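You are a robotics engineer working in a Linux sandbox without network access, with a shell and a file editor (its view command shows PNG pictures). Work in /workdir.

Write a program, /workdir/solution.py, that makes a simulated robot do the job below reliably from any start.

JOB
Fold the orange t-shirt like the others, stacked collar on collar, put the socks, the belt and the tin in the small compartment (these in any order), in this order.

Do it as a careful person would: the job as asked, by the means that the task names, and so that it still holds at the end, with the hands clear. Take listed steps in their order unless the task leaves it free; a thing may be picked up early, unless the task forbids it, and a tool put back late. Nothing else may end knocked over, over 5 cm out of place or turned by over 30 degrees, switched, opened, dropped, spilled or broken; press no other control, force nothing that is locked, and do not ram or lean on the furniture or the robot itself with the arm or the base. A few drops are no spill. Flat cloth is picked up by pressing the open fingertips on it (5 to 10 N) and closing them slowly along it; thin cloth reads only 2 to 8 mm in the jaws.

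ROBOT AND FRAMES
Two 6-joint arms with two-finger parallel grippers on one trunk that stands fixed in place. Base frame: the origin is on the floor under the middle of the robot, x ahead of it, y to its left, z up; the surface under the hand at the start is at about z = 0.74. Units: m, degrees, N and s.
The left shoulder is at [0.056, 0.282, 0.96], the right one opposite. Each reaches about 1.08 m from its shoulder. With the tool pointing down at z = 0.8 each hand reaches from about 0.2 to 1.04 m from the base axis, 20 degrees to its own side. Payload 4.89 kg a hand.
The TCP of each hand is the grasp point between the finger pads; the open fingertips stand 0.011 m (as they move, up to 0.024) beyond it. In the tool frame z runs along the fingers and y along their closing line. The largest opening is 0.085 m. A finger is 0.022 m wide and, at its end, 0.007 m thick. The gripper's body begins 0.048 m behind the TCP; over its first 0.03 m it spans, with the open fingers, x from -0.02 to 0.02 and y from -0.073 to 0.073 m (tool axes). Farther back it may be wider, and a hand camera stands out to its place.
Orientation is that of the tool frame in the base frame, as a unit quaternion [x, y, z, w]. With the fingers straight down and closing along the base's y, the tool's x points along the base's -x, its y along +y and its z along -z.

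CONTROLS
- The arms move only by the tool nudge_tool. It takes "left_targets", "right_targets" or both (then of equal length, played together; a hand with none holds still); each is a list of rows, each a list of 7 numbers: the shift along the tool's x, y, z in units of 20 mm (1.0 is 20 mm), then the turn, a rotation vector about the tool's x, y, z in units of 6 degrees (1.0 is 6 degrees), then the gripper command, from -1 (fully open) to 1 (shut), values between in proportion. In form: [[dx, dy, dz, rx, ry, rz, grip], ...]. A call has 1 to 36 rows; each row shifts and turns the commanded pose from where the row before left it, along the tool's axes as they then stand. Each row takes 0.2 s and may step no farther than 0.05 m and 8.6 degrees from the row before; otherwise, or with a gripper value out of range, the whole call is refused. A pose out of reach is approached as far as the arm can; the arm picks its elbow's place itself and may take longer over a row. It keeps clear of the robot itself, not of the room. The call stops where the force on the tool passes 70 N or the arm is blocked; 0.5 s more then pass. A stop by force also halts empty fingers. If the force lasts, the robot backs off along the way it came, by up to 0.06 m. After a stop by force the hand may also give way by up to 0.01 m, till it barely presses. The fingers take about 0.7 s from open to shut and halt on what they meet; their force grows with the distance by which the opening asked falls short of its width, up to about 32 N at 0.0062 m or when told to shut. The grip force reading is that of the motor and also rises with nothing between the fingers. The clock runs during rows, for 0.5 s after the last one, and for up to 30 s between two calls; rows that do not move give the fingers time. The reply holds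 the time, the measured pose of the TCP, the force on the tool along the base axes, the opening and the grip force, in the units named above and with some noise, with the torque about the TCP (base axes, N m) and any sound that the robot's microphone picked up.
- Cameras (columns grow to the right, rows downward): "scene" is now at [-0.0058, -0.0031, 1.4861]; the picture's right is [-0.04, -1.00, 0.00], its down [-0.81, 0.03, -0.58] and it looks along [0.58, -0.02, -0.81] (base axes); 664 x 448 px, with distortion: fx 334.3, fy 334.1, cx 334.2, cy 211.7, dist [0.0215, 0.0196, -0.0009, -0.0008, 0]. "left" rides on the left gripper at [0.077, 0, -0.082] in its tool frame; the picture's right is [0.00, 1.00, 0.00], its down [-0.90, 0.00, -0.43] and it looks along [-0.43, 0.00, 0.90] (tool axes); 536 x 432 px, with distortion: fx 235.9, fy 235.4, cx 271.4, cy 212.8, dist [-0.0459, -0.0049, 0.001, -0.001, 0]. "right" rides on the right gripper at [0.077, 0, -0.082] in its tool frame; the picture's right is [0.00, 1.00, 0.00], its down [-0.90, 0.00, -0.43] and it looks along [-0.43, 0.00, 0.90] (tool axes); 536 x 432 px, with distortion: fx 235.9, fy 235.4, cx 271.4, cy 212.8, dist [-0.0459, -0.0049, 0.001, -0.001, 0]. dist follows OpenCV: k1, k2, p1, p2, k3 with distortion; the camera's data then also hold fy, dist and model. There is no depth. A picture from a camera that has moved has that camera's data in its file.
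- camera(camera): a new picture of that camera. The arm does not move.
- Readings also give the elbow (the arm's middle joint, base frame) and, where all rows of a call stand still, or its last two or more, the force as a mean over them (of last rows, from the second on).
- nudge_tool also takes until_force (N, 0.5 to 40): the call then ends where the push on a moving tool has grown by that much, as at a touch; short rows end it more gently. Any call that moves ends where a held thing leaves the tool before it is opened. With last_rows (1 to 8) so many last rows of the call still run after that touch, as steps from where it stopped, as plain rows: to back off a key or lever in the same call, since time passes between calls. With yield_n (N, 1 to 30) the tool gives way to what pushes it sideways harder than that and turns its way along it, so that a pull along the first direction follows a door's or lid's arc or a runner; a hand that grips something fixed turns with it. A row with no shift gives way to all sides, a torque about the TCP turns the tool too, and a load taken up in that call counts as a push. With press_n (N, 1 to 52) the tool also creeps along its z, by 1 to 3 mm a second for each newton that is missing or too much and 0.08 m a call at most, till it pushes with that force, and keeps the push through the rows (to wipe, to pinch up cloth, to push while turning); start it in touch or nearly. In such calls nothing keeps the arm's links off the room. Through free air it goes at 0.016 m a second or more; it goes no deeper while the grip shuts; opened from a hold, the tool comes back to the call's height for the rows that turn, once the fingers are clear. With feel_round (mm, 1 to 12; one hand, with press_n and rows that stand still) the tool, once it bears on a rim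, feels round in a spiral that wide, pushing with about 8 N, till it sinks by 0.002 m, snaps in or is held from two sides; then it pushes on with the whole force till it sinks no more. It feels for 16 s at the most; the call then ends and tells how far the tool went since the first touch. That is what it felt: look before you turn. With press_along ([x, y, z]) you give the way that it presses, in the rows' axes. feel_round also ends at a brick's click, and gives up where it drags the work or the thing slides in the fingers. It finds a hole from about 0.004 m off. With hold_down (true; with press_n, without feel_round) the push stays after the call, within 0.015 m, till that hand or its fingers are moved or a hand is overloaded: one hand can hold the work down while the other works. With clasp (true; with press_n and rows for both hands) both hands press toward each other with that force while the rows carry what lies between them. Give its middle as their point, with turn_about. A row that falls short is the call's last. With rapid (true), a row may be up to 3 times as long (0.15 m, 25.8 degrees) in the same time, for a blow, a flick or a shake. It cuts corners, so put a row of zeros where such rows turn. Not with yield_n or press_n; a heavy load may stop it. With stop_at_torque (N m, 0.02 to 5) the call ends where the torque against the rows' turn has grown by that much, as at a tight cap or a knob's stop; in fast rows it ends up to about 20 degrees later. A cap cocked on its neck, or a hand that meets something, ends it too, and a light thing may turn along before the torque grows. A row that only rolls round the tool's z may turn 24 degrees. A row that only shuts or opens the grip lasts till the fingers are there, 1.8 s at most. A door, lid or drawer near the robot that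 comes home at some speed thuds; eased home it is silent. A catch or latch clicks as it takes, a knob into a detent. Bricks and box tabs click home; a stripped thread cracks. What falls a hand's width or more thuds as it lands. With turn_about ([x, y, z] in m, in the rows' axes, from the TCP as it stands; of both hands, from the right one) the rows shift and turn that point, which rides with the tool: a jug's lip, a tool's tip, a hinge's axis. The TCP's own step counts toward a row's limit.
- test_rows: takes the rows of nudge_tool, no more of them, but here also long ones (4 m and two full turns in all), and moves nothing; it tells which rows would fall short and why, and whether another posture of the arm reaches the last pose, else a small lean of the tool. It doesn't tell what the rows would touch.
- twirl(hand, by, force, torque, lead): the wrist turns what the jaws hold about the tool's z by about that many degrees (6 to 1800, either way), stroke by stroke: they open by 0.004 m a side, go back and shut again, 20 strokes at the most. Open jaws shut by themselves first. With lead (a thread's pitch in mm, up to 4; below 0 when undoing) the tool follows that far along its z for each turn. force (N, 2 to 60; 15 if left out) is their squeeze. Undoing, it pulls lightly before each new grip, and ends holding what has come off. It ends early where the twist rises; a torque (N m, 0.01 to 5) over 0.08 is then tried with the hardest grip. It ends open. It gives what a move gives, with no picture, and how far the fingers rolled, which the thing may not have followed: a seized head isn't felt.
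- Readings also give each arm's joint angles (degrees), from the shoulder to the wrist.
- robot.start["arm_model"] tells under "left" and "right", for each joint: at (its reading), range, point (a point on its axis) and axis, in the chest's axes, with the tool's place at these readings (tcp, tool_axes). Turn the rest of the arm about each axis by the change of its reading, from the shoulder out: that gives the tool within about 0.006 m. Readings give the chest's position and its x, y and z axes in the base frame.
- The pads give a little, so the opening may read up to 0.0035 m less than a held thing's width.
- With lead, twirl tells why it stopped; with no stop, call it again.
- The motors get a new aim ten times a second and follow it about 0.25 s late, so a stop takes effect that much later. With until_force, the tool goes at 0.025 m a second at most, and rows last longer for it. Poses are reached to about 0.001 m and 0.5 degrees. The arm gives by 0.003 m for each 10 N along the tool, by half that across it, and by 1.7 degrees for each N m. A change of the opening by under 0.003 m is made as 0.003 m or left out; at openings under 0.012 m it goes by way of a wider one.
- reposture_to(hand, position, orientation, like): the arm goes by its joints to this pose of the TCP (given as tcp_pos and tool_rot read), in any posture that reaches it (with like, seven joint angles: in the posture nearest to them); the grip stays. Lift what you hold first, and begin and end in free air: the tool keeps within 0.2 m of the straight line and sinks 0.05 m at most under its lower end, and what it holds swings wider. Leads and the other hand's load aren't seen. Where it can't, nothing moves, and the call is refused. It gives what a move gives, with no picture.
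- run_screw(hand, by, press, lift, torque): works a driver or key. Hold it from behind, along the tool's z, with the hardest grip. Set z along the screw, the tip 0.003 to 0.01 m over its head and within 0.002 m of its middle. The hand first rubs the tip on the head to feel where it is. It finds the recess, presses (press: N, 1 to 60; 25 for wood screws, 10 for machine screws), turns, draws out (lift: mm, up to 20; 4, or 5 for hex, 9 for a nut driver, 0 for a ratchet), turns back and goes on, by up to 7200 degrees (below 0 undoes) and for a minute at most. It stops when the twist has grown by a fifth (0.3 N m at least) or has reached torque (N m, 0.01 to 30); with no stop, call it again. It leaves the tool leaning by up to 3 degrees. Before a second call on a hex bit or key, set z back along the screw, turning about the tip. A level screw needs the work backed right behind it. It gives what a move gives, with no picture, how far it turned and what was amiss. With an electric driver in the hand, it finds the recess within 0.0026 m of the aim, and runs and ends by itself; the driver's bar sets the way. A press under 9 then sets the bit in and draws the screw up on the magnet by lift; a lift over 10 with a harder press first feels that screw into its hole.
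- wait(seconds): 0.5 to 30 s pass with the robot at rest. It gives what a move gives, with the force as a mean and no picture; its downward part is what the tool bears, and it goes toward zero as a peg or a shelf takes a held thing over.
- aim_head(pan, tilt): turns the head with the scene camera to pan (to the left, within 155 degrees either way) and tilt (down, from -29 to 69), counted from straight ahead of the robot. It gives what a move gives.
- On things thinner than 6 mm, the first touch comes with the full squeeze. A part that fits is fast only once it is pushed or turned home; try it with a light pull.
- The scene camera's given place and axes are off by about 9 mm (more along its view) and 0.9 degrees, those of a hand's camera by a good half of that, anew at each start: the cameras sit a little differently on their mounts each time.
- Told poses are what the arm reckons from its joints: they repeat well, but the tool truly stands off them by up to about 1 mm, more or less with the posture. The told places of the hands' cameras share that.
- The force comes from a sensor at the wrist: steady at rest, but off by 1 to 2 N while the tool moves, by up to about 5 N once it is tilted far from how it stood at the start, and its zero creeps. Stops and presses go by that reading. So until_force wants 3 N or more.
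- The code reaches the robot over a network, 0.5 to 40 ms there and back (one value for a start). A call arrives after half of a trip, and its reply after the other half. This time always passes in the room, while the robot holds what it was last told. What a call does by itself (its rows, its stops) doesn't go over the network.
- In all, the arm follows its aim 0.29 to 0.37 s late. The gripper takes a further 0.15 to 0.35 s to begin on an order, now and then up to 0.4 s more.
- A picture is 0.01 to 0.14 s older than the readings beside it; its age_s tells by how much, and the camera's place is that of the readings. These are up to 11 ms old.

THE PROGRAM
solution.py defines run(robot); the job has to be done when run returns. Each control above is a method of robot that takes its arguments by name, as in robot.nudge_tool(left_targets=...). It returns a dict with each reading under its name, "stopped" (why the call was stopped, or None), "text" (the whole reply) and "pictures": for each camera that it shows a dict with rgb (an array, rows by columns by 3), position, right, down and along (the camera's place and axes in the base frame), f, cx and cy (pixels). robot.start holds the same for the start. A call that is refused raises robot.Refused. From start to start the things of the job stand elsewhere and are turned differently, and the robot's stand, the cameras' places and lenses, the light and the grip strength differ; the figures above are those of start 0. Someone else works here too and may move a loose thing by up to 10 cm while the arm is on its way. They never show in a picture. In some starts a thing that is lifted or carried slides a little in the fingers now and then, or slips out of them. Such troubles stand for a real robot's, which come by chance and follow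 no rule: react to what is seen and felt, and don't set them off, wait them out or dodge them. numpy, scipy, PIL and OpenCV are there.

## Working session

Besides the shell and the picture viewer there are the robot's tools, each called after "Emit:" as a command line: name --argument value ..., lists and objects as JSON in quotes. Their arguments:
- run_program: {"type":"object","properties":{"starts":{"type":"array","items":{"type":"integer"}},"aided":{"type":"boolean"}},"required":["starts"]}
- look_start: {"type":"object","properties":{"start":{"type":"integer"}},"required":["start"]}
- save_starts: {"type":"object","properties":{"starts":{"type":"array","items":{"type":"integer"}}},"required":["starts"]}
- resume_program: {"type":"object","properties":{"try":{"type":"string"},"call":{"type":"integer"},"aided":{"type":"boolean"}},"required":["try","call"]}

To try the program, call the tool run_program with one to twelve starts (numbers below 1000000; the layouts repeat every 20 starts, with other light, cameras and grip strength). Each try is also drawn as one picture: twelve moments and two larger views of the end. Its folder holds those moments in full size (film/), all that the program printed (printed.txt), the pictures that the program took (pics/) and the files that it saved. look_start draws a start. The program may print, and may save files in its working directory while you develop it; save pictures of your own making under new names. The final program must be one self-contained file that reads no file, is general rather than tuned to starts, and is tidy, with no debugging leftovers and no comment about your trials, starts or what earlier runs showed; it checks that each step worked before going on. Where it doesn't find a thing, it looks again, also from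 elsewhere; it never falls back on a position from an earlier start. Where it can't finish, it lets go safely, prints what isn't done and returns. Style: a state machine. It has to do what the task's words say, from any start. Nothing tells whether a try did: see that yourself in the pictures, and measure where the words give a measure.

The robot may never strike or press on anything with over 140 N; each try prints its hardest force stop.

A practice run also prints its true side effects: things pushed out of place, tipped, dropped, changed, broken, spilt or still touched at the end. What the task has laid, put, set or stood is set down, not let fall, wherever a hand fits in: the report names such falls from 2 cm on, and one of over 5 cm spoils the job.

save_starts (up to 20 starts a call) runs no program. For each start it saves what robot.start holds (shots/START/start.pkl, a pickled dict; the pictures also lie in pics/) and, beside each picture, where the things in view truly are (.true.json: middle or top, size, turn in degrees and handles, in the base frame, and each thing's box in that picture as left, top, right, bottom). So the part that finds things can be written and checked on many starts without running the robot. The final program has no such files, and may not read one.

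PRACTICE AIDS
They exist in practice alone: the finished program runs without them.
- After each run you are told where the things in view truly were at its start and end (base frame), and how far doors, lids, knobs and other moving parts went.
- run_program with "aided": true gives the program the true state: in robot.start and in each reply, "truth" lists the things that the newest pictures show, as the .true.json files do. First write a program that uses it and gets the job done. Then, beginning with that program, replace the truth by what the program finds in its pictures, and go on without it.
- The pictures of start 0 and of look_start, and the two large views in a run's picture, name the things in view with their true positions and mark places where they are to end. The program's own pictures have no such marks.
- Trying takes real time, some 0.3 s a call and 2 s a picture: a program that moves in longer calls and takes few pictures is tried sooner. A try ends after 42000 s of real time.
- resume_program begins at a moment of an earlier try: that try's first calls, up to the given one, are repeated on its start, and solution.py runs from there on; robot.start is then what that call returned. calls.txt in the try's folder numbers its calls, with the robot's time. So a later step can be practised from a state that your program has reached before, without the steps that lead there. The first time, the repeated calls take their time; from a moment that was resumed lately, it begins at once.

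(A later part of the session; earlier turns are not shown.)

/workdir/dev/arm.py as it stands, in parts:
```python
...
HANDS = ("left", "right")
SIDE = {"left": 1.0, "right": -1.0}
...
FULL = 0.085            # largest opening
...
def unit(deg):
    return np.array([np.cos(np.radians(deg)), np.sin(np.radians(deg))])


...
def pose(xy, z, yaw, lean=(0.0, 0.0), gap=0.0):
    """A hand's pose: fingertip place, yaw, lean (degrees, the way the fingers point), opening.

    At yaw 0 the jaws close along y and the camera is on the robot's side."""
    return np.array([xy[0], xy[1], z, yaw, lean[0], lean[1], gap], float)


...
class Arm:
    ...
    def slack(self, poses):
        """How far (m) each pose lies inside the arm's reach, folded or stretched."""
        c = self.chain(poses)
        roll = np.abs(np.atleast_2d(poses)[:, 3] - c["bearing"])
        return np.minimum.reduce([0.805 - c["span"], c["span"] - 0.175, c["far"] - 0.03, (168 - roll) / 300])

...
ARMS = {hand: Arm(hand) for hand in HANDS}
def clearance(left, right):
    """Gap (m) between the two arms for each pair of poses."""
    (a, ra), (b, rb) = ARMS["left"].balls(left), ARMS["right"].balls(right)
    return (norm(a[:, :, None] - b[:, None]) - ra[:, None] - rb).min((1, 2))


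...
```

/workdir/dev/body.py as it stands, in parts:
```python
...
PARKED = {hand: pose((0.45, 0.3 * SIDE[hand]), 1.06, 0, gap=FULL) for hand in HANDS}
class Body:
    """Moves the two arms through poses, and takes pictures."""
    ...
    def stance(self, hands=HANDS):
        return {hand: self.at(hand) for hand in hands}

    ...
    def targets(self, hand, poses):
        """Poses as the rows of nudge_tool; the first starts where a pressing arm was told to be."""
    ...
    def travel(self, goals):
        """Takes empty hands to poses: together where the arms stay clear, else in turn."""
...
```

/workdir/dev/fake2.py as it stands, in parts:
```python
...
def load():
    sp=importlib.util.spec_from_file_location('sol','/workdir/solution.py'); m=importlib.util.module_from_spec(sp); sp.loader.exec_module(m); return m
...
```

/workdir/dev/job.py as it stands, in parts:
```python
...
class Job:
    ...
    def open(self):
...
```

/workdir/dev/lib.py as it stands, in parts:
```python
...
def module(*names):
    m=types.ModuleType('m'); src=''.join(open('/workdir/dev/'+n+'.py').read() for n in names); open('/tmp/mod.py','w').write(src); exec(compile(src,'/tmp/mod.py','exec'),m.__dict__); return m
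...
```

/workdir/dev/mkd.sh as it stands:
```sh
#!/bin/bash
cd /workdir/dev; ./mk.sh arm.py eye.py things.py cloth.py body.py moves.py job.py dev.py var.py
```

View /tmp/a.png

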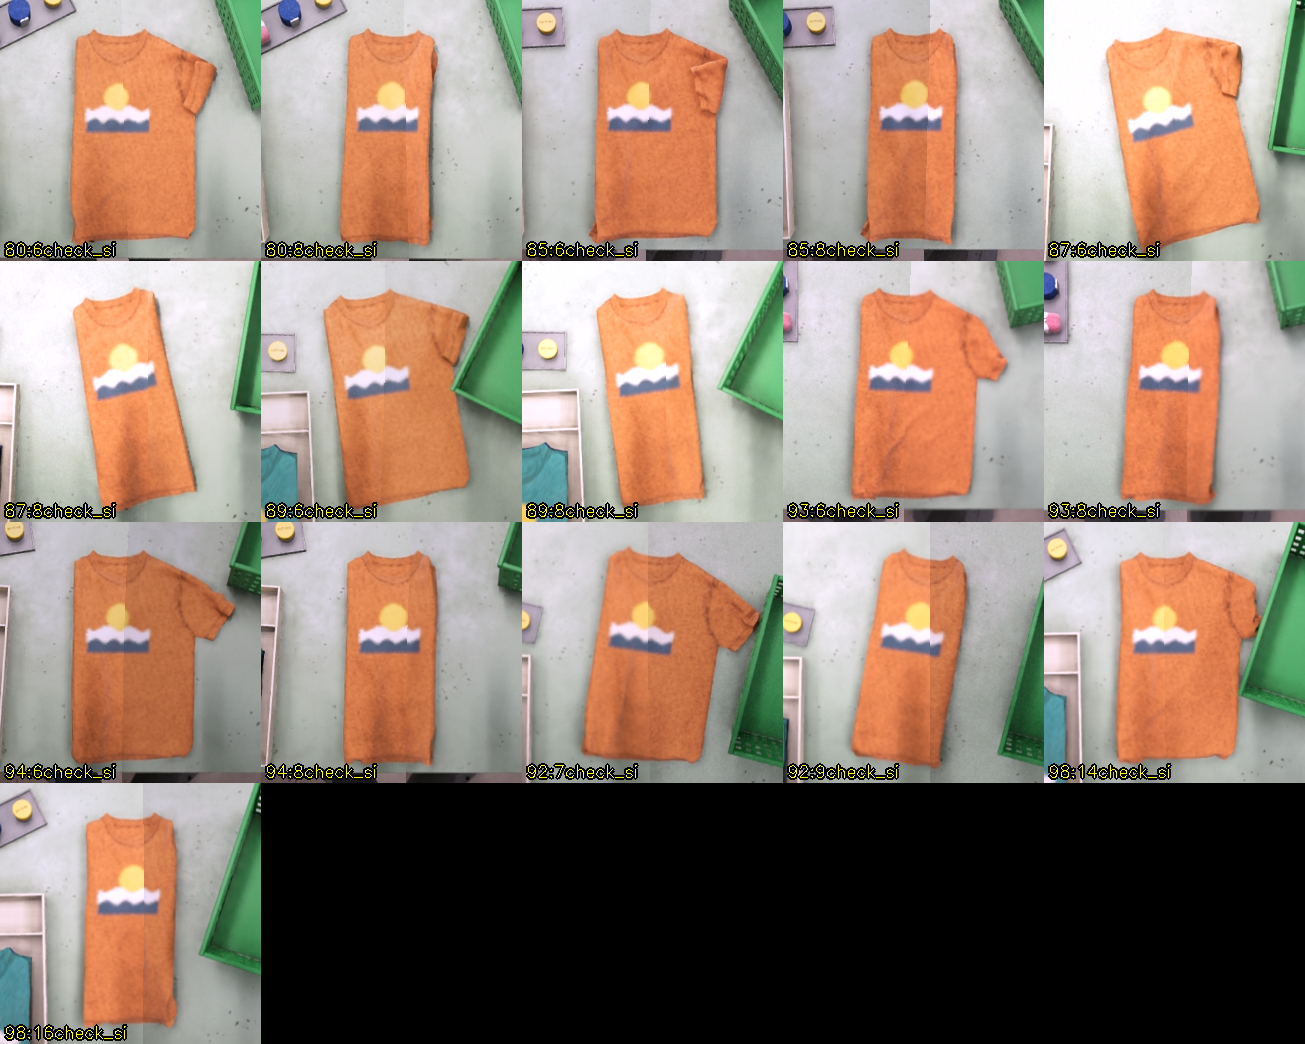

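```bash
cd /workdir/runs; for s in 82 90 92 95; do echo "=== $s"; grep -n -B4 "fell short" 010_start$s/log.txt | grep -v TRUTH | cut -c1-260 | head -18; done; head -c 1500 010_start82/calls.txt; ls 010_start82
```

```text
=== 82
101-[ 61] camera right
102-  > check_side (0.5s): State.FOLD_SIDE origin [ 0.698 -0.035] yaw 11.6 top 0.125 len 0.421 L [0.09  0.094 0.096 0.098 0.099 0.098 0.1   0.101] R [0.149 0.15  0.148 0.145 0.142 0.144 0.186 0.15 ] max 0.102 0.186 bulge 0.001 0.041
103-== STATE fold_side
104-[ 62] t=112.4 real=2920 n=15 ['rapid'] stop=None m=0.006 | l [ 0.452 -0.175  0.915] [10.  0. -0.] F[ 0.2 -0.3  0.8] w=85.3 | r [ 0.808 -0.101  0.909] [12. -0. -0.] F[-0.2 -0.4 -0.3] w=85.3
105:!! TROUBLE an arm fell short
--
109-[ 65] camera right
110-  > check_side (0.5s): State.FOLD_SIDE origin [ 0.698 -0.035] yaw 11.7 top 0.125 len 0.422 L [0.091 0.093 0.096 0.097 0.099 0.098 0.1   0.101] R [0.149 0.15  0.147 0.144 0.143 0.145 0.185 0.15 ] max 0.102 0.185 bulge 0.002 0.040
111-== STATE fold_side
112-[ 66] t=120.8 real=2946 n=15 ['rapid'] stop=None m=0.008 | l [ 0.446 -0.181  0.911] [12. -0. -0.] F[ 1.1 -0.8  0.6] w=85.3 | r [ 0.804 -0.102  0.914] [14. -0.  0.] F[-0.5  0.1 -0.2] w=85.3
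113:!! TROUBLE an arm fell short
--
117-[ 69] camera right
118-  > check_side (0.5s): State.FOLD_SIDE origin [ 0.698 -0.035] yaw 11.7 top 0.125 len 0.421 L [0.09  0.093 0.096 0.098 0.099 0.098 0.099 0.101] R [0.149 0.15  0.147 0.145 0.142 0.144 0.185 0.15 ] max 0.102 0.185 bulge 0.001 0.041
119-== STATE fold_side
120-[ 70] t=128.9 real=2972 n=15 ['rapid'] stop=None m=0.008 | l [ 0.447 -0.179  0.909] [12.  0.  0.] F[ 0.6 -0.5  0.2] w=85.3 | r [ 0.806 -0.1    0.913] [14. -0.  0.] F[-0.6  0.2  0. ] w=85.3
121:!! TROUBLE an arm fell short
--
=== 90
148-  > assess (0.1s): State.SPREAD area 0.129 cut False sun [0.406 0.01 ] off -0.010 hem (array([0.472, 0.296, 0.19 , 0.247]), 0.286, -80) origin [0.415 0.013] yaw -71.9 top 0.138 len 0.421 L [0.141 0.151 0.157 0.154 0.148 0.177 0.196 0.18 ] R [0.142 0.15  0.
149-== STATE spread
150-  > best_place (9.1s): (array([0.5 , 0.03]), 15) room -0.010 cost 0.000
151-[ 87] t=185.4 real=5156 n=16 ['rapid'] stop=None m=0.017 | l [0.456 0.274 0.894] [10.  0. -0.] F[-0.6  0.3  0.8] w=85.1 | r [0.212 0.232 0.887] [10. -0.  0.] F[-0.3 -0.8  0.6] w=85.1
152:!! TROUBLE an arm fell short
--
157-  > assess (0.1s): State.SPREAD area 0.129 cut False sun [0.407 0.009] off -0.010 hem (array([0.471, 0.296, 0.188, 0.247]), 0.288, -80) origin [0.416 0.012] yaw -71.6 top 0.139 len 0.424 L [0.134 0.151 0.157 0.155 0.147 0.176 0.196 0.179] R [0.141 0.148 0.
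158-== STATE spread
159-  > best_place (12.4s): (array([0.5 , 0.03]), 15) room -0.010 cost 0.000
160-[ 91] t=206.0 real=5239 n=16 ['rapid'] stop=None m=0.012 | l [0.455 0.272 0.87 ] [10. -0.  0.] F[-0.2  1.1  0.7] w=85.1 | r [0.211 0.23  0.863] [10.  0.  0.] F[-0.2 -0.4  0.6] w=85.1
161:!! TROUBLE an arm fell short
--
251-[148] t=324.7 real=7577 n=13 [] stop=None m=0.020 | l [0.264 0.563 0.799] [-82. -21.  -3.] F[1.3 1.1 2.7] w=3.6 | r [0.287 0.409 0.799] [ 99. -20.   6.] F[1.2 0.1 1.9] w=3.6
252-[149] t=326.4 real=7619 n=5 [] stop=None m=0.020 | l [0.248 0.56  0.883] [-82. -22.  -3.] F[0.7 1.6 0.8] w=29.7 | r [0.271 0.406 0.882] [ 98. -20.   6.] F[ 0.7 -0.5  1.1] w=30.5
253-== STATE check_stack
254-[150] t=328.1 real=7625 n=11 ['rapid'] stop=None m=0.022 | l [0.259 0.558 0.898] [-82. -20.  -3.] F[1.  1.1 0.4] w=85.1 | r [0.282 0.398 0.877] [ 97. -21.   5.] F[ 26.8  13.4 -15.9] w=78.7
255:!! TROUBLE an arm fell short
=== 92
39-  > shows_print (0.0s): 0.0001
40-[ 22] t=37.2 real=909 n=16 [] stop=None m=0.025 | l [ 0.74  -0.145  1.068] [-98.   7. -13.] F[-0.8  0.1 -0.5] w=3.6 | r [ 0.376 -0.092  1.071] [-98.   0.   0.] F[ 0.7 -0.5  0.1] w=4.0
41-[ 23] t=40.1 real=1035 n=11 [] stop=None m=0.042 | l [0.786 0.143 0.756] [-98.   0.   0.] F[-1.5 -0.4  0.3] w=3.6 | r [0.41  0.195 0.755] [-98.   0.   0.] F[ 0.7 -0.2  1.3] w=4.0
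42-[ 24] t=41.7 real=1101 n=5 [] stop=None m=0.033 | l [0.808 0.14  0.839] [-98.  -0.   0.] F[-0.1  0.4 -1. ] w=40.3 | r [0.39  0.198 0.813] [-98.   0.   0.] F[0.2 1.3 0.3] w=40.0
43:!! TROUBLE an arm fell short
44-[ 25] t=43.4 real=1117 n=5 [] stop=None m=0.053 | l [0.808 0.14  0.925] [-98.  -0.   0.] F[ 0.5  0.5 -0.2] w=40.3 | r [0.39  0.198 0.813] [-98.   0.   0.] F[0.6 1.3 0. ] w=40.0
45-[ 26] t=44.8 real=1120 n=5 [] stop=None m=0.029 | l [0.808 0.14  0.924] [-98.  -0.   0.] F[ 0.5  0.2 -0.5] w=40.3 | r [0.39  0.198 0.85 ] [-98.   0.   0.] F[0.1 0.1 0.4] w=40.0
46-== STATE inspect
47-[ 27] t=46.3 real=1124 n=12 ['rapid'] stop=None m=0.043 | l [0.789 0.14  0.936] [-97.  -0.   0.] F[ 0.  -0.5 -0.3] w=85.3 | r [0.391 0.196 0.852] [-96.   0.   0.] F[-0.2  0.1  0.1] w=85.3
48:!! TROUBLE an arm fell short
=== 95
111-[ 67] t=126.0 real=3875 n=4 ['press_n'] stop=None m=0.027 | l [0.423 0.093 0.745] [-62.   0.   0.] F[-1.2  0.1  6.5] w=7.2 | r [ 0.497 -0.045  0.745] [118.   0.   0.] F[-0.5  1.   4.9] w=6.3
112-[ 68] t=131.5 real=4123 n=24 [] stop=None m=0.016 | l [0.472 0.598 1.06 ] [-80.  -0.  -0.] F[-0.3 -0.3 -0.2] w=6.9 | r [0.501 0.444 1.055] [100.  21.  21.] F[ 2.   0.2 -1.2] w=6.0
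113-[ 69] t=135.1 real=4290 n=14 [] stop=None m=0.007 | l [0.239 0.559 0.791] [-80. -32.  -5.] F[0.4 0.  4.1] w=6.9 | r [0.268 0.403 0.79 ] [100. -27.   6.] F[-1.2 -1.1  4.9] w=5.1
114-[ 70] t=136.6 real=4366 n=5 [] stop=None m=0.033 | l [0.223 0.554 0.833] [-80. -31.  -6.] F[-1.4 -0.5 -0.6] w=29.7 | r [0.252 0.4   0.824] [100. -28.   5.] F[-0.5 -0.5  1.1] w=30.0
115:!! TROUBLE an arm fell short
1 1.7 s nudge_tool
2 1.7 s camera
3 1.8 s camera
4 3.8 s nudge_tool
5 3.8 s camera
6 3.8 s camera
7 6.9 s nudge_tool
8 6.9 s camera
9 6.9 s camera
10 8.9 s nudge_tool
11 8.9 s camera
12 8.9 s camera
13 11.2 s nudge_tool
14 11.2 s camera
15 20.1 s nudge_tool
16 20.1 s camera
17 20.1 s camera
18 22.6 s nudge_tool
19 28.8 s nudge_tool
20 31.7 s nudge_tool
21 31.7 s camera
22 34.9 s nudge_tool
23 37.6 s nudge_tool
24 39.2 s nudge_tool
25 42.1 s nudge_tool
26 42.1 s camera
27 42.1 s camera
28 45.2 s nudge_tool
29 45.2 s camera
30 45.2 s camera
31 46.9 s nudge_tool
32 53.1 s nudge_tool
33 59.3 s nudge_tool
34 63.8 s nudge_tool
35 65.4 s nudge_tool
36 68.7 s nudge_tool
37 68.7 s camera
38 68.8 s camera
39 71.2 s nudge_tool
40 71.2 s camera
41 71.2 s camera
42 72.8 s nudge_tool
43 75.9 s nudge_tool
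44 78.5 s nudge_tool
45 81.6 s nudge_tool
46 84.1 s nudge_tool
47 87.0 s nudge_tool
48 87.1 s camera
49 87.1 s camera
50 90.7 s nudge_tool
51 90.7 s camera
52 90.7 s camera
53 92.3 s nudge_tool
54 98.6 s nudge_tool
55 99.5 s nudge_tool
56 100.3 s nudge_tool
57 103.5 s nudge_tool
58 105.5 s nudge_tool
59 107.8 s nudge_tool
60 107.8 s camera
61 107.8 s camera
62 112.4 s nudge_tool
63 116.0 s nudge_tool
64 116.0 s camera
65 116.0 s camera
66 120.8 s nudge_tool
67 125.1 s nudge_tool
68 125.1 s camera
69 125.2 s camera
70 128.9 s nudge_tool
71 132.5 s nudge_tool
72 132.5 s camera
73 132.6 s camera
74 136.3 s nudge_tool
75 139.9 s nudge_tool
76 140.0 s camera
77 140.0 s camera
78 144.2 s nudge_tcalls.txt
film
film.png
log.txt
pics
printed.txt
solution.py
```

```bash
cd /workdir/runs; grep -h -i "short\|too close\|clear of" 00*/printed.txt 00*/log.txt 2>/dev/null | cut -c1-330 | sort | uniq -c | sort -rn | head -12; for s in 82 90 92; do echo "=== $s"; grep -v TRUTH 010_start$s/log.txt | grep  "== STATE\|!!\|> assess" | cut -c1-150 | tr '\n' ';' | sed 's/== STATE//g; s/  > assess ([0-9.]*s): State.//g' | cut -c1-2300; echo; done
```

```text
      1 far right {'stopped': None, 'text': 'right hand would fall short: row 1 (row 1: joint 3 at its end (1 is at the shoulder); short by 0.114 m and 20.0 degrees; no clear posture reaches the last pose from here)', 'right hand would fall short': 'row 1 (row 1: joint 3 at its end (1 is at the shoulder); short by 0.114 m and 20.0 degre
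      1 far right {'stopped': None, 'text': 'right hand would fall short: row 1 (row 1: joint 3 at its end (1 is at the shoulder); short by 0.113 m and 20.0 degrees; no clear posture reaches the last pose from here)', 'right hand would fall short': 'row 1 (row 1: joint 3 at its end (1 is at the shoulder); short by 0.113 m and 20.0 degre
=== 82
 survey;OPEN area 0.027 cut False sun None off 0.000 hem None None; open; inspect;SPREAD area 0.104 cut False sun [ 0.705 -0.17 ] off -0.003 hem (array([0.743, 0.147, 0.449, 0.034]), 0.315, -69) origin [ 0.7; spread; inspect;FOLD_SIDE area 0.137 cut False sun [ 0.695 -0.029] off 0.007 hem (array([ 0.377,  0.051,  0.469, -0.258]), 0.322, 17) origin ; fold_side; check_side; fold_side;!! TROUBLE a pinch did not hold the cloth; check_side; fold_side;!! TROUBLE an arm fell short; check_side; fold_side;!! TROUBLE an arm fell short; check_side; fold_side;!! TROUBLE an arm fell short; check_side; fold_side;!! TROUBLE an arm fell short; check_side; fold_side;!! TROUBLE an arm fell short; check_side; fold_side; check_side; stack; check_stack; check_items; fetch; check_items; fetch; check_items; fetch; check_items;

=== 90
 survey;OPEN area 0.026 cut False sun None off 0.000 hem None None; open; inspect;SPREAD area 0.102 cut False sun [0.5   0.248] off -0.003 hem (array([ 0.228,  0.075,  0.518, -0.052]), 0.317, 66) origin [0.4; spread; inspect;OPEN area 0.131 cut False sun [0.721 0.026] off -0.003 hem None origin [0.497 0.249] yaw 62.4 top 0.017 len 0.303 L [0.16  0.; open; inspect;OPEN area 0.069 cut False sun [0.368 0.223] off -0.003 hem None origin [0.497 0.249] yaw 62.4 top 0.017 len 0.303 L [0.16  0.; open; inspect;SPREAD area 0.055 cut False sun None off -0.003 hem (array([0.257, 0.263, 0.454, 0.038]), 0.299, 41) origin [0.497 0.249] yaw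; spread; inspect;SPREAD area 0.121 cut False sun [0.312 0.116] off -0.010 hem (array([0.606, 0.036, 0.532, 0.3  ]), 0.275, 196) origin [0.314 ; spread; inspect;SPREAD area 0.129 cut False sun [0.406 0.01 ] off -0.010 hem (array([0.472, 0.296, 0.19 , 0.247]), 0.286, -80) origin [0.415 ; spread;!! TROUBLE an arm fell short; inspect;SPREAD area 0.129 cut False sun [0.407 0.009] off -0.010 hem (array([0.471, 0.296, 0.188, 0.247]), 0.288, -80) origin [0.416 ; spread;!! TROUBLE an arm fell short; inspect;SPREAD area 0.129 cut False sun [0.406 0.009] off -0.009 hem (array([0.471, 0.296, 0.188, 0.247]), 0.288, -80) origin [0.415 ; spread; inspect;FOLD_SIDE area 0.123 cut False sun [0.536 0.067] off -0.014 hem (array([ 0.247,  0.129,  0.336, -0.166]), 0.307, 17) origin [; fold_side;!! TROUBLE a pinch did not hold the cloth; check_side;FOLD_SIDE area 0.122 cut False sun [0.538 0.074] off 0.014 hem (array([ 0.242,  0.126,  0.329, -0.151]), 0.291, 17) origin [0; fold_side; check_side; fold_side; check_side; stack; check_stack;!! TROUBLE an arm fell short; check_stack; check_items; fetch; check_items; fetch; check_items; fetch; check_items;

=== 92
 survey;OPEN area 0.027 cut False sun None off 0.000 hem None None; open;!! TROUBLE an arm fell short; inspect;!! TROUBLE an arm fell short; inspect;SPREAD area 0.104 cut False sun [0.565 0.175] off -0.000 hem (array([ 0.387, -0.09 ,  0.7  , -0.113]), 0.314, 86) origin [0.5; spread; inspect;FOLD_SIDE area 0.140 cut False sun [0.653 0.003] off 0.006 hem (array([ 0.388,  0.199,  0.356, -0.123]), 0.324, -6) origin [ ; fold_side; check_side; fold_side; check_side; stack; check_stack; check_items; fetch; check_items; fetch; check_items; fetch; check_items;
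```

```bash
cd /workdir/runs; grep -v TRUTH 010_start92/log.txt | sed -n 47,56p | cut -c1-230; grep -v TRUTH 010_start90/log.txt | grep -A8 "^\[150\]" | cut -c1-230;  grep -v TRUTH 010_start82/log.txt | grep -A32 "^\[ 74\]" | grep "^\[\|!!" | grep -v camera | cut -c1-230; python3 - <<'E'
import pickle,glob
f=glob.glob('/workdir/shots/*/start.pkl')[0]; d=pickle.load(open(f,'rb'))
import numpy as np
print(d.keys()); print(d['arm_model']['left'])
E
```

```text
  > assess (0.1s): State.SPREAD area 0.104 cut False sun [0.565 0.175] off -0.000 hem (array([ 0.387, -0.09 ,  0.7  , -0.113]), 0.314, 86) origin [0.565 0.175] yaw 85.6 top 0.016 len 0.303 L [0.158 0.161 0.16  0.16  0.16  0.158 0.
== STATE spread
  > best_place (2.7s): (array([0.58, 0.02]), -5) room 0.035 cost 0.000
[ 31] t=55.5 real=1155 n=6 ['rapid'] stop=None m=0.054 | l [ 0.408 -0.074  0.842] [-4. -0.  0.] F[ 0.4 -0.4 -0.1] w=85.3 | r [ 0.68  -0.094  0.84 ] [-4.  0.  0.] F[-0.1  0.6  0. ] w=85.3
[ 32] camera left
[ 33] camera right
  > still_at (0.0s): 0.98
  > still_at (0.0s): 0.99
[ 34] t=58.1 real=1213 n=5 [] stop=None m=0.022 | l [ 0.409 -0.074  0.745] [-4.  0.  0.] F[ 0.4 -0.1  0.5] w=35.6 | r [ 0.681 -0.094  0.746] [-4. -0. -0.] F[0.4 0.1 0.5] w=36.4
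[ 35] t=60.1 real=1304 n=4 ['press_n'] stop=None m=0.032 | l [ 0.409 -0.075  0.743] [-4.  0. -0.] F[-0.9 -1.1  6.6] w=3.6 | r [ 0.682 -0.094  0.743] [-4. -0.  0.] F[-1.3  0.3  6.2] w=4.0
[150] t=328.1 real=7625 n=11 ['rapid'] stop=None m=0.022 | l [0.259 0.558 0.898] [-82. -20.  -3.] F[1.  1.1 0.4] w=85.1 | r [0.282 0.398 0.877] [ 97. -21.   5.] F[ 26.8  13.4 -15.9] w=78.7
!! TROUBLE an arm fell short
== STATE check_stack
[151] t=331.1 real=7632 n=11 ['rapid'] stop=None m=0.147 | l [0.367 0.544 1.05 ] [-81.   0.   0.] F[0.1 0.7 0.3] w=85.1 | r [ 0.446 -0.3    1.063] [1. 0. 1.] F[-0.3 -0.7  0.7] w=85.1
[152] camera left
[153] t=334.3 real=7642 n=12 ['rapid'] stop=None m=0.171 | l [0.379 0.458 1.05 ] [98.  0.  0.] F[0.  1.2 0.7] w=85.1 | r [ 0.45 -0.3   1.06] [-0.  0. -0.] F[-0.4 -0.2  0.7] w=85.1
[154] camera left
  > check_stack (0.2s): State.CHECK_ITEMS misfit(min,max,size) [-0.012 -0.014  0.017  0.035  0.028  0.048]
== STATE check_items
[ 74] t=136.3 real=2995 n=15 ['rapid'] stop=None m=0.007 | l [ 0.448 -0.181  0.91 ] [12.  0. -0.] F[ 1.1 -0.9  0.8] w=85.3 | r [ 0.806 -0.102  0.912] [14.  0. -0.] F[-0.2 -0.1 -0.1] w=85.3
!! TROUBLE an arm fell short
[ 75] t=139.9 real=3007 n=14 ['rapid'] stop=None m=0.071 | l [0.621 0.023 1.059] [-90.  -0.  -0.] F[0.  0.2 0.2] w=85.3 | r [ 0.621 -0.178  1.061] [90.  0. -0.] F[0.2 0.3 0.4] w=85.3
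[ 78] t=144.2 real=3021 n=15 ['rapid'] stop=None m=0.008 | l [ 0.448 -0.18   0.909] [13.  0. -0.] F[ 0.6 -1.4  0. ] w=85.3 | r [ 0.806 -0.101  0.913] [14.  0.  0.] F[ 0.2 -0.5  0.3] w=85.3
!! TROUBLE an arm fell short
[ 79] t=147.7 real=3032 n=14 ['rapid'] stop=None m=0.069 | l [0.621 0.022 1.06 ] [-90.  -0.   0.] F[ 0.6 -0.5 -0.4] w=85.3 | r [ 0.62  -0.177  1.061] [90.  0. -0.] F[ 0.1 -0.8 -0.3] w=85.3
[ 82] t=150.5 real=3043 n=7 ['rapid'] stop=None m=0.022 | l [ 0.809 -0.099  0.84 ] [13.  6.  1.] F[ 0.5 -0.9  0.7] w=85.3 | r [ 0.448 -0.181  0.84 ] [12. -0. -0.] F[ 0.  -0.4  0.3] w=85.3
[ 85] t=152.2 real=3078 n=5 [] stop=None m=0.022 | l [ 0.81  -0.1    0.746] [13.  3.  0.] F[ 0.4 -1.6  1. ] w=35.6 | r [ 0.447 -0.181  0.746] [13. -0. -0.] F[ 0.  -0.1  0. ] w=36.5
[ 86] t=155.4 real=3236 n=4 ['press_n'] stop=None m=0.021 | l [ 0.809 -0.101  0.743] [12.  3.  0.] F[-0.6  0.3  5.9] w=4.3 | r [ 0.448 -0.18   0.744] [13.  0.  0.] F[ 1.2 -0.7  5. ] w=3.5
[ 87] t=158.1 real=3350 n=10 [] stop=None m=0.095 | l [0.778 0.047 0.908] [13.  3.  1.] F[ 0.3 -0.8  0.2] w=4.3 | r [ 0.411 -0.033  0.908] [13. -0. -0.] F[-0.2 -0.4 -0.3] w=3.5
[ 88] t=160.9 real=3529 n=8 [] stop=None m=0.019 | l [ 0.81  -0.092  0.753] [13.  6.  7.] F[ 0.6 -1.1  0.4] w=4.3 | r [ 0.444 -0.173  0.752] [13. -4. 19.] F[0.7 0.1 0.2] w=2.7
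[ 89] t=162.6 real=3578 n=5 [] stop=None m=0.019 | l [ 0.815 -0.121  0.835] [13. 11.  3.] F[ 0.6  0.1 -1.1] w=28.4 | r [ 0.45  -0.203  0.837] [12. -2.  8.] F[ 0.4 -0.6 -0.9] w=28.1
[ 90] t=165.6 real=3585 n=7 ['rapid'] stop=None m=0.069 | l [0.62  0.023 1.06 ] [-90.   0.   0.] F[ 0.1 -1.1 -0.1] w=85.3 | r [ 0.621 -0.176  1.06 ] [90. -0. -0.] F[-0.3 -0.4  0.1] w=84.8
[ 93] t=168.1 real=3593 n=6 ['rapid'] stop=None m=0.123 | l [0.788 0.338 0.999] [ 0. -0. -0.] F[0.  0.2 0.4] w=85.3 | r [ 0.449 -0.301  1.06 ] [-0.  0. -0.] F[-0.3  0.   0.3] w=84.8
dict_keys(['stopped', 'text', 'time_s', 'left_tcp_pos', 'left_tool_rot', 'left_wrist_force', 'left_torque', 'left_grip_width', 'left_gripper_force', 'left_joint angles', 'left_elbow', 'right_tcp_pos', 'right_tool_rot', 'right_wrist_force', 'right_torque', 'right_grip_width', 'right_gripper_force', 'right_joint angles', 'right_elbow', 'chest position', 'chest axes', 'head pan, tilt', 'pictures', 'arm_model'])
{'at': [-2.45, 3.12, 0.0, 105.63, 108.78, 89.98, -2.35], 'range': [[-170.0, 170.0], [-95.0, 112.0], [0.0, 0.0], [2.0, 164.0], [-66.0, 273.0], [-170.0, 170.0], [-175.0, 175.0]], 'point': [[0.06, 0.42, 0.0], [0.0659, 0.2821, 0.0], [0.0659, 0.2821, 0.0], [0.0834, 0.414, 0.4244], [0.4543, 0.4298, 0.2983], [0.4597, 0.3029, 0.2983], [0.5597, 0.3072, 0.1984]], 'axis': [[0.0, 0.0, -1.0], [-0.0427, 0.9991, 0.0], [0.0, 0.0, 0.0], [-0.0427, 0.9991, 0.0], [0.0427, -0.9991, 0.0], [0.9991, 0.0427, 0.0005], [-0.0005, 0.0004, 1.0]], 'slides': [False, False, False, False, False, False, False], 'tcp': [0.5597, 0.3071, 0.0563], 'tool_axes': [[-1.0, -0.0017, -0.0005], [-0.0017, 1.0, -0.0004], [0.0005, -0.0004, -1.0]]}
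```

```bash
cd /workdir/dev; cp ../solution.py /tmp/sol010.py; cat > e7.py <<'E'

import os, pickle, time
def run(robot):
    START = int(os.getcwd().split("start")[-1]); rng = np.random.default_rng(START)
    body = Body(robot); body.travel(PARKED); out = []; t0 = time.time()
    here = body.stance()
    while len(out) < 260 and time.time() - t0 < 600:
        kind = rng.integers(4)
        mid = np.array([rng.uniform(0.25, 0.75), rng.uniform(-0.35, 0.55)])
        z = rng.choice([0.745, 0.8, 0.9, 1.05, 1.15]) + rng.uniform(0, 0.05)
        if kind == 0:
            facing, span = rng.uniform(-25, 25), rng.uniform(0.06, 0.13); tw = [(-90, 90), (0, 0), (-90, 90), (90, 90), (-90, -90)][rng.integers(5)]
        elif kind == 1:
            facing, span = rng.choice([-1, 1]) * rng.uniform(50, 125), rng.uniform(0.2, 0.42); tw = (90, 90) if facing < 0 else (-90, -90)
        elif kind == 2:
            facing, span = rng.choice([-1, 1]) * rng.uniform(60, 125), rng.uniform(0.3, 0.42); tw = (0, 0)
        else:
            facing, span = rng.uniform(-80, 80), rng.uniform(0.1, 0.3); tw = tuple(rng.uniform(-100, 100, 2))
        lean = unit(rng.uniform(0, 360)) * rng.choice([0, 0, 15, 25])
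        gap = rng.choice([0.0, 0.036, FULL])
        def at(sp, f):
            return {h: pose(mid + SIDE[h] * unit(f + 90) * sp / 2, z, f + t, lean, gap) for h, t in zip(HANDS, tw)}
        goal = at(span, facing)
        via = at(max(span, 0.3), facing * 0.4)
        ks = np.linspace(0, 1, 40)
        P = {h: np.vstack([here[h] + ks[1:, None] * (via[h] - here[h]), via[h] + np.linspace(0, 1, 200)[1:, None] * (goal[h] - via[h])]) for h in HANDS}
        c = clearance(P["left"], P["right"]); sl = np.minimum(*[ARMS[h].slack(P[h]) for h in HANDS])
        if c.min() > 0.0: continue
        stop = np.argmax(c < max(-0.025, c.min() + 1e-6)); first = np.argmax(c < 0.075)
        if sl[:stop].min() < 0.01 or first < 10 or stop - first < 8: continue
        idx = np.unique(np.r_[np.linspace(0, first, 9)[1:], np.linspace(first, stop, 28)].round().astype(int))
        rows = {h: P[h][idx] for h in HANDS}
        try: r = robot.test_rows(**{f"{h}_targets": body.targets(h, rows[h]) for h in HANDS}); text = r["text"]
        except robot.Refused as e: text = "REFUSED " + str(e)
        out.append((kind, rows, text))
    pickle.dump(out, open("tests.pkl", "wb")); print(len(out), round(time.time() - t0))
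E
cat mk.sh; ./mk.sh arm.py eye.py things.py body.py e7.py
```

```text
#!/bin/bash
cat "$@" > /workdir/solution.py && python3 -m py_compile /workdir/solution.py && date
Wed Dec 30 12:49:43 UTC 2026
```

Emit:
run_program --starts '[60,61,62,63,64,65]' --aided true

```text
start 60: the program ran to its end; ended at 25 s after 261 calls; force stops 0; side effects: none; picture: runs/011_start60/film.png
truly, at the start (base frame, m): orange t-shirt middle [0.434, -0.057, 0.774], its own corners (two of the hem, then the upper outer ends) [[0.354, -0.064, 0.742], [0.426, -0.053, 0.741], [0.483, -0.154, 0.741], [0.379, 0.019, 0.741]], the middle of its top edge [0.521, -0.08, 0.748], 19% lying open; socks middle [0.668, 0.226, 0.759], turned -63.0 degrees; small compartment top [0.546, 0.36, 0.744], turned -83.0 degrees; belt middle [0.702, 0.16, 0.756], turned -63.0 degrees; tin middle [0.735, 0.094, 0.754], turned -63.0 degrees; gift box middle [0.411, 0.345, 0.758], turned -83.0 degrees; folded t-shirt middle [0.374, 0.34, 0.775], turned -83.0 degrees; extras tray middle [0.702, 0.16, 0.744], turned -63.0 degrees; folded t-shirt middle [0.377, 0.345, 0.754], turned -84.0 degrees; pressing basket middle [0.685, -0.382, 0.79], turned 19.0 degrees
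truly, at the end (base frame, m): orange t-shirt middle [0.434, -0.057, 0.774], its own corners (two of the hem, then the upper outer ends) [[0.354, -0.064, 0.742], [0.426, -0.053, 0.741], [0.483, -0.154, 0.741], [0.379, 0.019, 0.741]], the middle of its top edge [0.521, -0.08, 0.748], 19% lying open; socks middle [0.668, 0.226, 0.759], turned -63.0 degrees; small compartment top [0.546, 0.36, 0.744], turned -83.0 degrees; belt middle [0.702, 0.16, 0.756], turned -63.0 degrees; tin middle [0.735, 0.094, 0.754], turned -63.0 degrees; folded t-shirt middle [0.374, 0.34, 0.775], turned -83.0 degrees; gift box middle [0.411, 0.345, 0.758], turned -83.0 degrees; folded t-shirt middle [0.377, 0.345, 0.754], turned -84.0 degrees; pressing basket middle [0.685, -0.382, 0.79], turned 19.0 degrees; extras tray middle [0.702, 0.16, 0.744], turned -63.0 degrees
260 201

start 61: the program ran to its end; ended at 22 s after 261 calls; force stops 0; side effects: none; picture: runs/011_start61/film.png
truly, at the start (base frame, m): orange t-shirt middle [0.576, 0.026, 0.774], its own corners (two of the hem, then the upper outer ends) [[0.656, 0.034, 0.742], [0.584, 0.022, 0.741], [0.527, 0.123, 0.741], [0.631, -0.05, 0.741]], the middle of its top edge [0.489, 0.05, 0.748], 20% lying open; socks middle [0.84, 0.276, 0.759], turned 93.0 degrees; small compartment top [0.701, 0.279, 0.744], turned -102.0 degrees; belt middle [0.836, 0.35, 0.756], turned 93.0 degrees; tin middle [0.833, 0.424, 0.754], turned 93.0 degrees; folded t-shirt middle [0.531, 0.314, 0.775], turned -101.0 degrees; folded t-shirt middle [0.532, 0.308, 0.754], turned -102.0 degrees; gift box middle [0.569, 0.307, 0.758], turned -102.0 degrees; extras tray middle [0.836, 0.35, 0.744], turned 93.0 degrees
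truly, at the end (base frame, m): orange t-shirt middle [0.576, 0.026, 0.774], its own corners (two of the hem, then the upper outer ends) [[0.656, 0.034, 0.742], [0.584, 0.022, 0.741], [0.527, 0.123, 0.741], [0.631, -0.05, 0.741]], the middle of its top edge [0.489, 0.05, 0.748], 20% lying open; socks middle [0.84, 0.276, 0.759], turned 93.0 degrees; small compartment top [0.701, 0.279, 0.744], turned -102.0 degrees; belt middle [0.836, 0.35, 0.756], turned 93.0 degrees; tin middle [0.833, 0.424, 0.754], turned 93.0 degrees; folded t-shirt middle [0.531, 0.314, 0.775], turned -101.0 degrees; folded t-shirt middle [0.532, 0.308, 0.754], turned -102.0 degrees; gift box middle [0.569, 0.307, 0.758], turned -102.0 degrees
260 199

start 62: the program ran to its end; ended at 24 s after 261 calls; force stops 0; side effects: none; picture: runs/011_start62/film.png
truly, at the start (base frame, m): orange t-shirt middle [0.584, -0.057, 0.774], its own corners (two of the hem, then the upper outer ends) [[0.504, -0.065, 0.742], [0.576, -0.053, 0.741], [0.633, -0.154, 0.741], [0.529, 0.019, 0.741]], the middle of its top edge [0.671, -0.08, 0.748], 19% lying open; socks middle [0.835, 0.117, 0.759], turned 87.0 degrees; small compartment top [0.712, 0.336, 0.744], turned -80.0 degrees; belt middle [0.838, 0.191, 0.756], turned 87.0 degrees; tin middle [0.842, 0.264, 0.754], turned 87.0 degrees; pressing basket middle [0.695, -0.357, 0.79], turned 16.0 degrees; folded t-shirt middle [0.541, 0.304, 0.775], turned -79.0 degrees; folded t-shirt middle [0.545, 0.311, 0.754], turned -80.0 degrees; gift box middle [0.579, 0.312, 0.758], turned -80.0 degrees; extras tray middle [0.838, 0.191, 0.744], turned 87.0 degrees
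truly, at the end (base frame, m): orange t-shirt middle [0.584, -0.057, 0.774], its own corners (two of the hem, then the upper outer ends) [[0.504, -0.065, 0.742], [0.576, -0.053, 0.741], [0.633, -0.154, 0.741], [0.529, 0.019, 0.741]], the middle of its top edge [0.671, -0.08, 0.748], 19% lying open; socks middle [0.835, 0.117, 0.759], turned 87.0 degrees; small compartment top [0.712, 0.336, 0.744], turned -80.0 degrees; belt middle [0.838, 0.191, 0.756], turned 87.0 degrees; tin middle [0.842, 0.264, 0.754], turned 87.0 degrees; folded t-shirt middle [0.541, 0.304, 0.775], turned -79.0 degrees; folded t-shirt middle [0.545, 0.311, 0.754], turned -80.0 degrees; gift box middle [0.579, 0.312, 0.758], turned -80.0 degrees; pressing basket middle [0.695, -0.357, 0.79], turned 16.0 degrees
260 203

start 63: the program ran to its end; ended at 29 s after 261 calls; force stops 0; side effects: none; picture: runs/011_start63/film.png
truly, at the start (base frame, m): orange t-shirt middle [0.434, -0.057, 0.774], its own corners (two of the hem, then the upper outer ends) [[0.354, -0.064, 0.742], [0.426, -0.053, 0.741], [0.483, -0.154, 0.741], [0.379, 0.019, 0.741]], the middle of its top edge [0.521, -0.08, 0.748], 19% lying open; socks middle [0.683, 0.214, 0.759], turned 84.0 degrees; small compartment top [0.559, 0.38, 0.744], turned -81.0 degrees; belt middle [0.69, 0.288, 0.756], turned 84.0 degrees; tin middle [0.698, 0.361, 0.754], turned 84.0 degrees; pressing basket middle [0.728, -0.361, 0.79], turned -12.0 degrees; folded t-shirt middle [0.388, 0.353, 0.775], turned -81.0 degrees; gift box middle [0.425, 0.36, 0.758], turned -81.0 degrees; extras tray middle [0.69, 0.288, 0.744], turned 84.0 degrees; folded t-shirt middle [0.391, 0.36, 0.754], turned -82.0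 degrees
truly, at the end (base frame, m): orange t-shirt middle [0.434, -0.057, 0.774], its own corners (two of the hem, then the upper outer ends) [[0.354, -0.064, 0.742], [0.426, -0.053, 0.741], [0.483, -0.154, 0.741], [0.379, 0.019, 0.741]], the middle of its top edge [0.521, -0.08, 0.748], 19% lying open; socks middle [0.683, 0.214, 0.759], turned 84.0 degrees; small compartment top [0.559, 0.38, 0.744], turned -81.0 degrees; belt middle [0.69, 0.288, 0.756], turned 84.0 degrees; tin middle [0.698, 0.361, 0.754], turned 84.0 degrees; folded t-shirt middle [0.388, 0.353, 0.775], turned -81.0 degrees; folded t-shirt middle [0.391, 0.36, 0.754], turned -82.0 degrees; gift box middle [0.425, 0.36, 0.758], turned -81.0 degrees; extras tray middle [0.69, 0.288, 0.744], turned 84.0 degrees; pressing basket middle [0.728, -0.361, 0.79], turned -12.0 degrees
260 211

start 64: the program ran to its end; ended at 26 s after 261 calls; force stops 0; side effects: none; picture: runs/011_start64/film.png
truly, at the start (base frame, m): orange t-shirt middle [0.526, -0.024, 0.774], its own corners (two of the hem, then the upper outer ends) [[0.606, -0.016, 0.742], [0.534, -0.028, 0.741], [0.477, 0.073, 0.741], [0.581, -0.1, 0.741]], the middle of its top edge [0.439, 0.0, 0.748], 20% lying open; socks middle [0.798, 0.436, 0.759], turned -97.0 degrees; small compartment top [0.641, 0.336, 0.744], turned -85.0 degrees; belt middle [0.789, 0.363, 0.756], turned -97.0 degrees; tin middle [0.779, 0.289, 0.754], turned -97.0 degrees; pressing basket middle [0.732, -0.31, 0.79], turned 0.0 degrees; folded t-shirt middle [0.468, 0.32, 0.775], turned -85.0 degrees; folded t-shirt middle [0.472, 0.324, 0.754], turned -86.0 degrees; gift box middle [0.506, 0.324, 0.758], turned -85.0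 degrees; extras tray middle [0.789, 0.363, 0.744], turned -97.0 degrees
truly, at the end (base frame, m): orange t-shirt middle [0.526, -0.024, 0.774], its own corners (two of the hem, then the upper outer ends) [[0.606, -0.016, 0.742], [0.534, -0.028, 0.741], [0.477, 0.073, 0.741], [0.581, -0.1, 0.741]], the middle of its top edge [0.439, 0.0, 0.748], 20% lying open; socks middle [0.798, 0.436, 0.759], turned -97.0 degrees; small compartment top [0.641, 0.336, 0.744], turned -85.0 degrees; belt middle [0.789, 0.363, 0.756], turned -97.0 degrees; tin middle [0.779, 0.289, 0.754], turned -97.0 degrees; folded t-shirt middle [0.468, 0.32, 0.775], turned -85.0 degrees; folded t-shirt middle [0.472, 0.324, 0.754], turned -86.0 degrees; gift box middle [0.506, 0.324, 0.758], turned -85.0 degrees; pressing basket middle [0.732, -0.31, 0.79], turned 0.0 degrees
260 198

start 65: the program ran to its end; ended at 21 s after 261 calls; force stops 0; side effects: none; picture: runs/011_start65/film.png
truly, at the start (base frame, m): orange t-shirt middle [0.584, -0.107, 0.774], its own corners (two of the hem, then the upper outer ends) [[0.504, -0.115, 0.742], [0.576, -0.103, 0.741], [0.633, -0.204, 0.741], [0.529, -0.031, 0.741]], the middle of its top edge [0.671, -0.13, 0.748], 19% lying open; socks middle [0.806, 0.251, 0.759], turned -87.0 degrees; small compartment top [0.695, 0.283, 0.744], turned -88.0 degrees; belt middle [0.81, 0.177, 0.756], turned -87.0 degrees; tin middle [0.814, 0.103, 0.754], turned -87.0 degrees; folded t-shirt middle [0.522, 0.275, 0.775], turned -87.0 degrees; folded t-shirt middle [0.526, 0.278, 0.754], turned -88.0 degrees; gift box middle [0.56, 0.278, 0.758], turned -88.0 degrees
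truly, at the end (base frame, m): orange t-shirt middle [0.584, -0.107, 0.774], its own corners (two of the hem, then the upper outer ends) [[0.504, -0.115, 0.742], [0.576, -0.103, 0.741], [0.633, -0.204, 0.741], [0.529, -0.031, 0.741]], the middle of its top edge [0.671, -0.13, 0.748], 19% lying open; socks middle [0.806, 0.251, 0.759], turned -87.0 degrees; small compartment top [0.695, 0.283, 0.744], turned -88.0 degrees; belt middle [0.81, 0.177, 0.756], turned -87.0 degrees; tin middle [0.814, 0.103, 0.754], turned -87.0 degrees; folded t-shirt middle [0.522, 0.275, 0.775], turned -87.0 degrees; folded t-shirt middle [0.526, 0.278, 0.754], turned -88.0 degrees; gift box middle [0.56, 0.278, 0.758], turned -88.0 degrees
260 193
```

```bash
cd /workdir/dev; python3 - <<'E'
import pickle,glob,re,collections
D=[d for f in glob.glob('/workdir/runs/011_start*/tests.pkl') for d in pickle.load(open(f,'rb'))]
print(len(D))
C=collections.Counter(re.sub(r'[-\d.]+','#',t)[:260] for k,r,t in D)
for t,n in C.most_common(14): print(n,t)
print(D[0][2]); print(D[5][2])
E
```

```text
1560
1381 every row is in reach
13 left hand would fall short: row #, # (row #: the arm would meet the other arm; short by # m and # degrees; another posture of the arm reaches the last pose)
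right hand would fall short: row #, # (row #: the arm would meet the other arm; short by # m and # degr
12 left hand would fall short: row #, # (row #: the arm would meet the other arm; short by # m and # degrees; another posture of the arm reaches the last pose)
right hand would fall short: row # (row #: the arm would meet the other arm; short by # m and # degrees
10 left hand would fall short: row # (row #: the arm would meet the other arm; short by # m and # degrees; another posture of the arm reaches the last pose)
7 right hand would fall short: row # (row #: the arm would meet the other arm; short by # m and # degrees; no clear posture reaches the last pose from here; it does with the tool turned by [#, #, #] degrees about the base axes)
7 right hand would fall short: row #, # (row #: the arm would meet the other arm; short by # m and # degrees; no clear posture reaches the last pose from here; it does with the tool turned by [#, #, #] degrees about the base axes)
7 right hand would fall short: row # (row #: the arm would meet the other arm; short by # m and # degrees; another posture of the arm reaches the last pose)
5 right hand would fall short: row #, #, #, #, #, #, # (row #: the arm would meet the other arm; short by # m and # degrees; another posture of the arm reaches the last pose)
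5 right hand would fall short: row #, #, #, #, #, #, #, # (row #: the arm would meet the other arm; short by # m and # degrees; no clear posture reaches the last pose from here; it does with the tool turned by [#, #, #] degrees about the base axes)
4 left hand would fall short: row #, #, #, #, #, # (row #: the arm would meet the other arm; short by # m and # degrees; no clear posture reaches the last pose from here; it does with the tool turned by [#, #, #] degrees about the base axes)
4 right hand would fall short: row #, #, #, #, # (row #: the arm would meet the other arm; short by # m and # degrees; another posture of the arm reaches the last pose)
4 right hand would fall short: row #, #, #, # (row #: the arm would meet the other arm; short by # m and # degrees; another posture of the arm reaches the last pose)
4 right hand would fall short: row #, # (row #: the arm would meet the other arm; short by # m and # degrees; another posture of the arm reaches the last pose)
3 left hand would fall short: row #, #, # (row #: the arm would meet the other arm; short by # m and # degrees; no clear posture reaches the last pose from here; it does with the tool turned by [#, #, #] degrees about the base axes)
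right hand would fall short: 
every row is in reach
every row is in reach
```

```bash
cd /workdir/dev; cat > t12.py <<'E'
from lib import *
import re,collections
m=module('arm'); np.set_printoptions(precision=3,suppress=True,linewidth=200)
D=[d for f in glob.glob('/workdir/runs/011_start*/tests.pkl') for d in pickle.load(open(f,'rb'))]
P={h:m.pose((0.45,0.3*m.SIDE[h]),1.06,0,gap=0.085) for h in m.HANDS}
ok=[];bad=[];okj=[];badj=[]
for k,r,t in D:
    if 'REFUSED' in t: continue
    n=len(r['left']); cj=m.clearance(r['left'],r['right'])
    for h,o in (m.HANDS,m.HANDS[::-1]):
        R={h:r[h],o:np.tile(P[o],(n,1))}; c=m.clearance(R['left'],R['right'])
        g=re.search(h+r' hand would fall short: row (\d+).*?\(row \d+: ([^;]*);',t)
        if g and 'other arm' in g[2]: i=int(g[1])-1; bad.append((c[i],c[max(i-1,0)],cj[i]))
        elif not g: ok.append((c.min(),cj.min()))
ok=np.array(ok);bad=np.array(bad); q=[0,1,5,25,50,75,95,100]
print('ok static',np.percentile(ok[:,0],q),'joint',np.percentile(ok[:,1],q))
print('bad static',np.percentile(bad[:,0],q),'joint',np.percentile(bad[:,2],q),len(bad))
print(collections.Counter(x for k,r,t in D for x in re.findall(r'\(row \d+: ([^;]*);',t)))
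E
python3 t12.py
```

```text
Traceback (most recent call last):
  File "/workdir/dev/t12.py", line 4, in <module>
    D=[d for f in glob.glob('/workdir/runs/011_start*/tests.pkl') for d in pickle.load(open(f,'rb'))]
                                                                           ^^^^^^
NameError: name 'pickle' is not defined. Did you forget to import 'pickle'?
```

```bash
cd /workdir/dev; sed -i 's/^import re,collections/import re,collections,pickle/' t12.py; python3 t12.py
```

```text
ok static [-0.098 -0.07  -0.031  0.098  0.255  0.378  0.436  0.452] joint [-0.038 -0.026 -0.026 -0.026 -0.025 -0.02  -0.004 -0.   ]
bad static [-0.056 -0.049 -0.03   0.013  0.046  0.333  0.472  0.526] joint [-0.028 -0.026 -0.022 -0.012 -0.     0.008  0.023  0.034] 217
Counter({'the arm would meet the other arm': 217, "the arm would meet the robot's body": 13})
```

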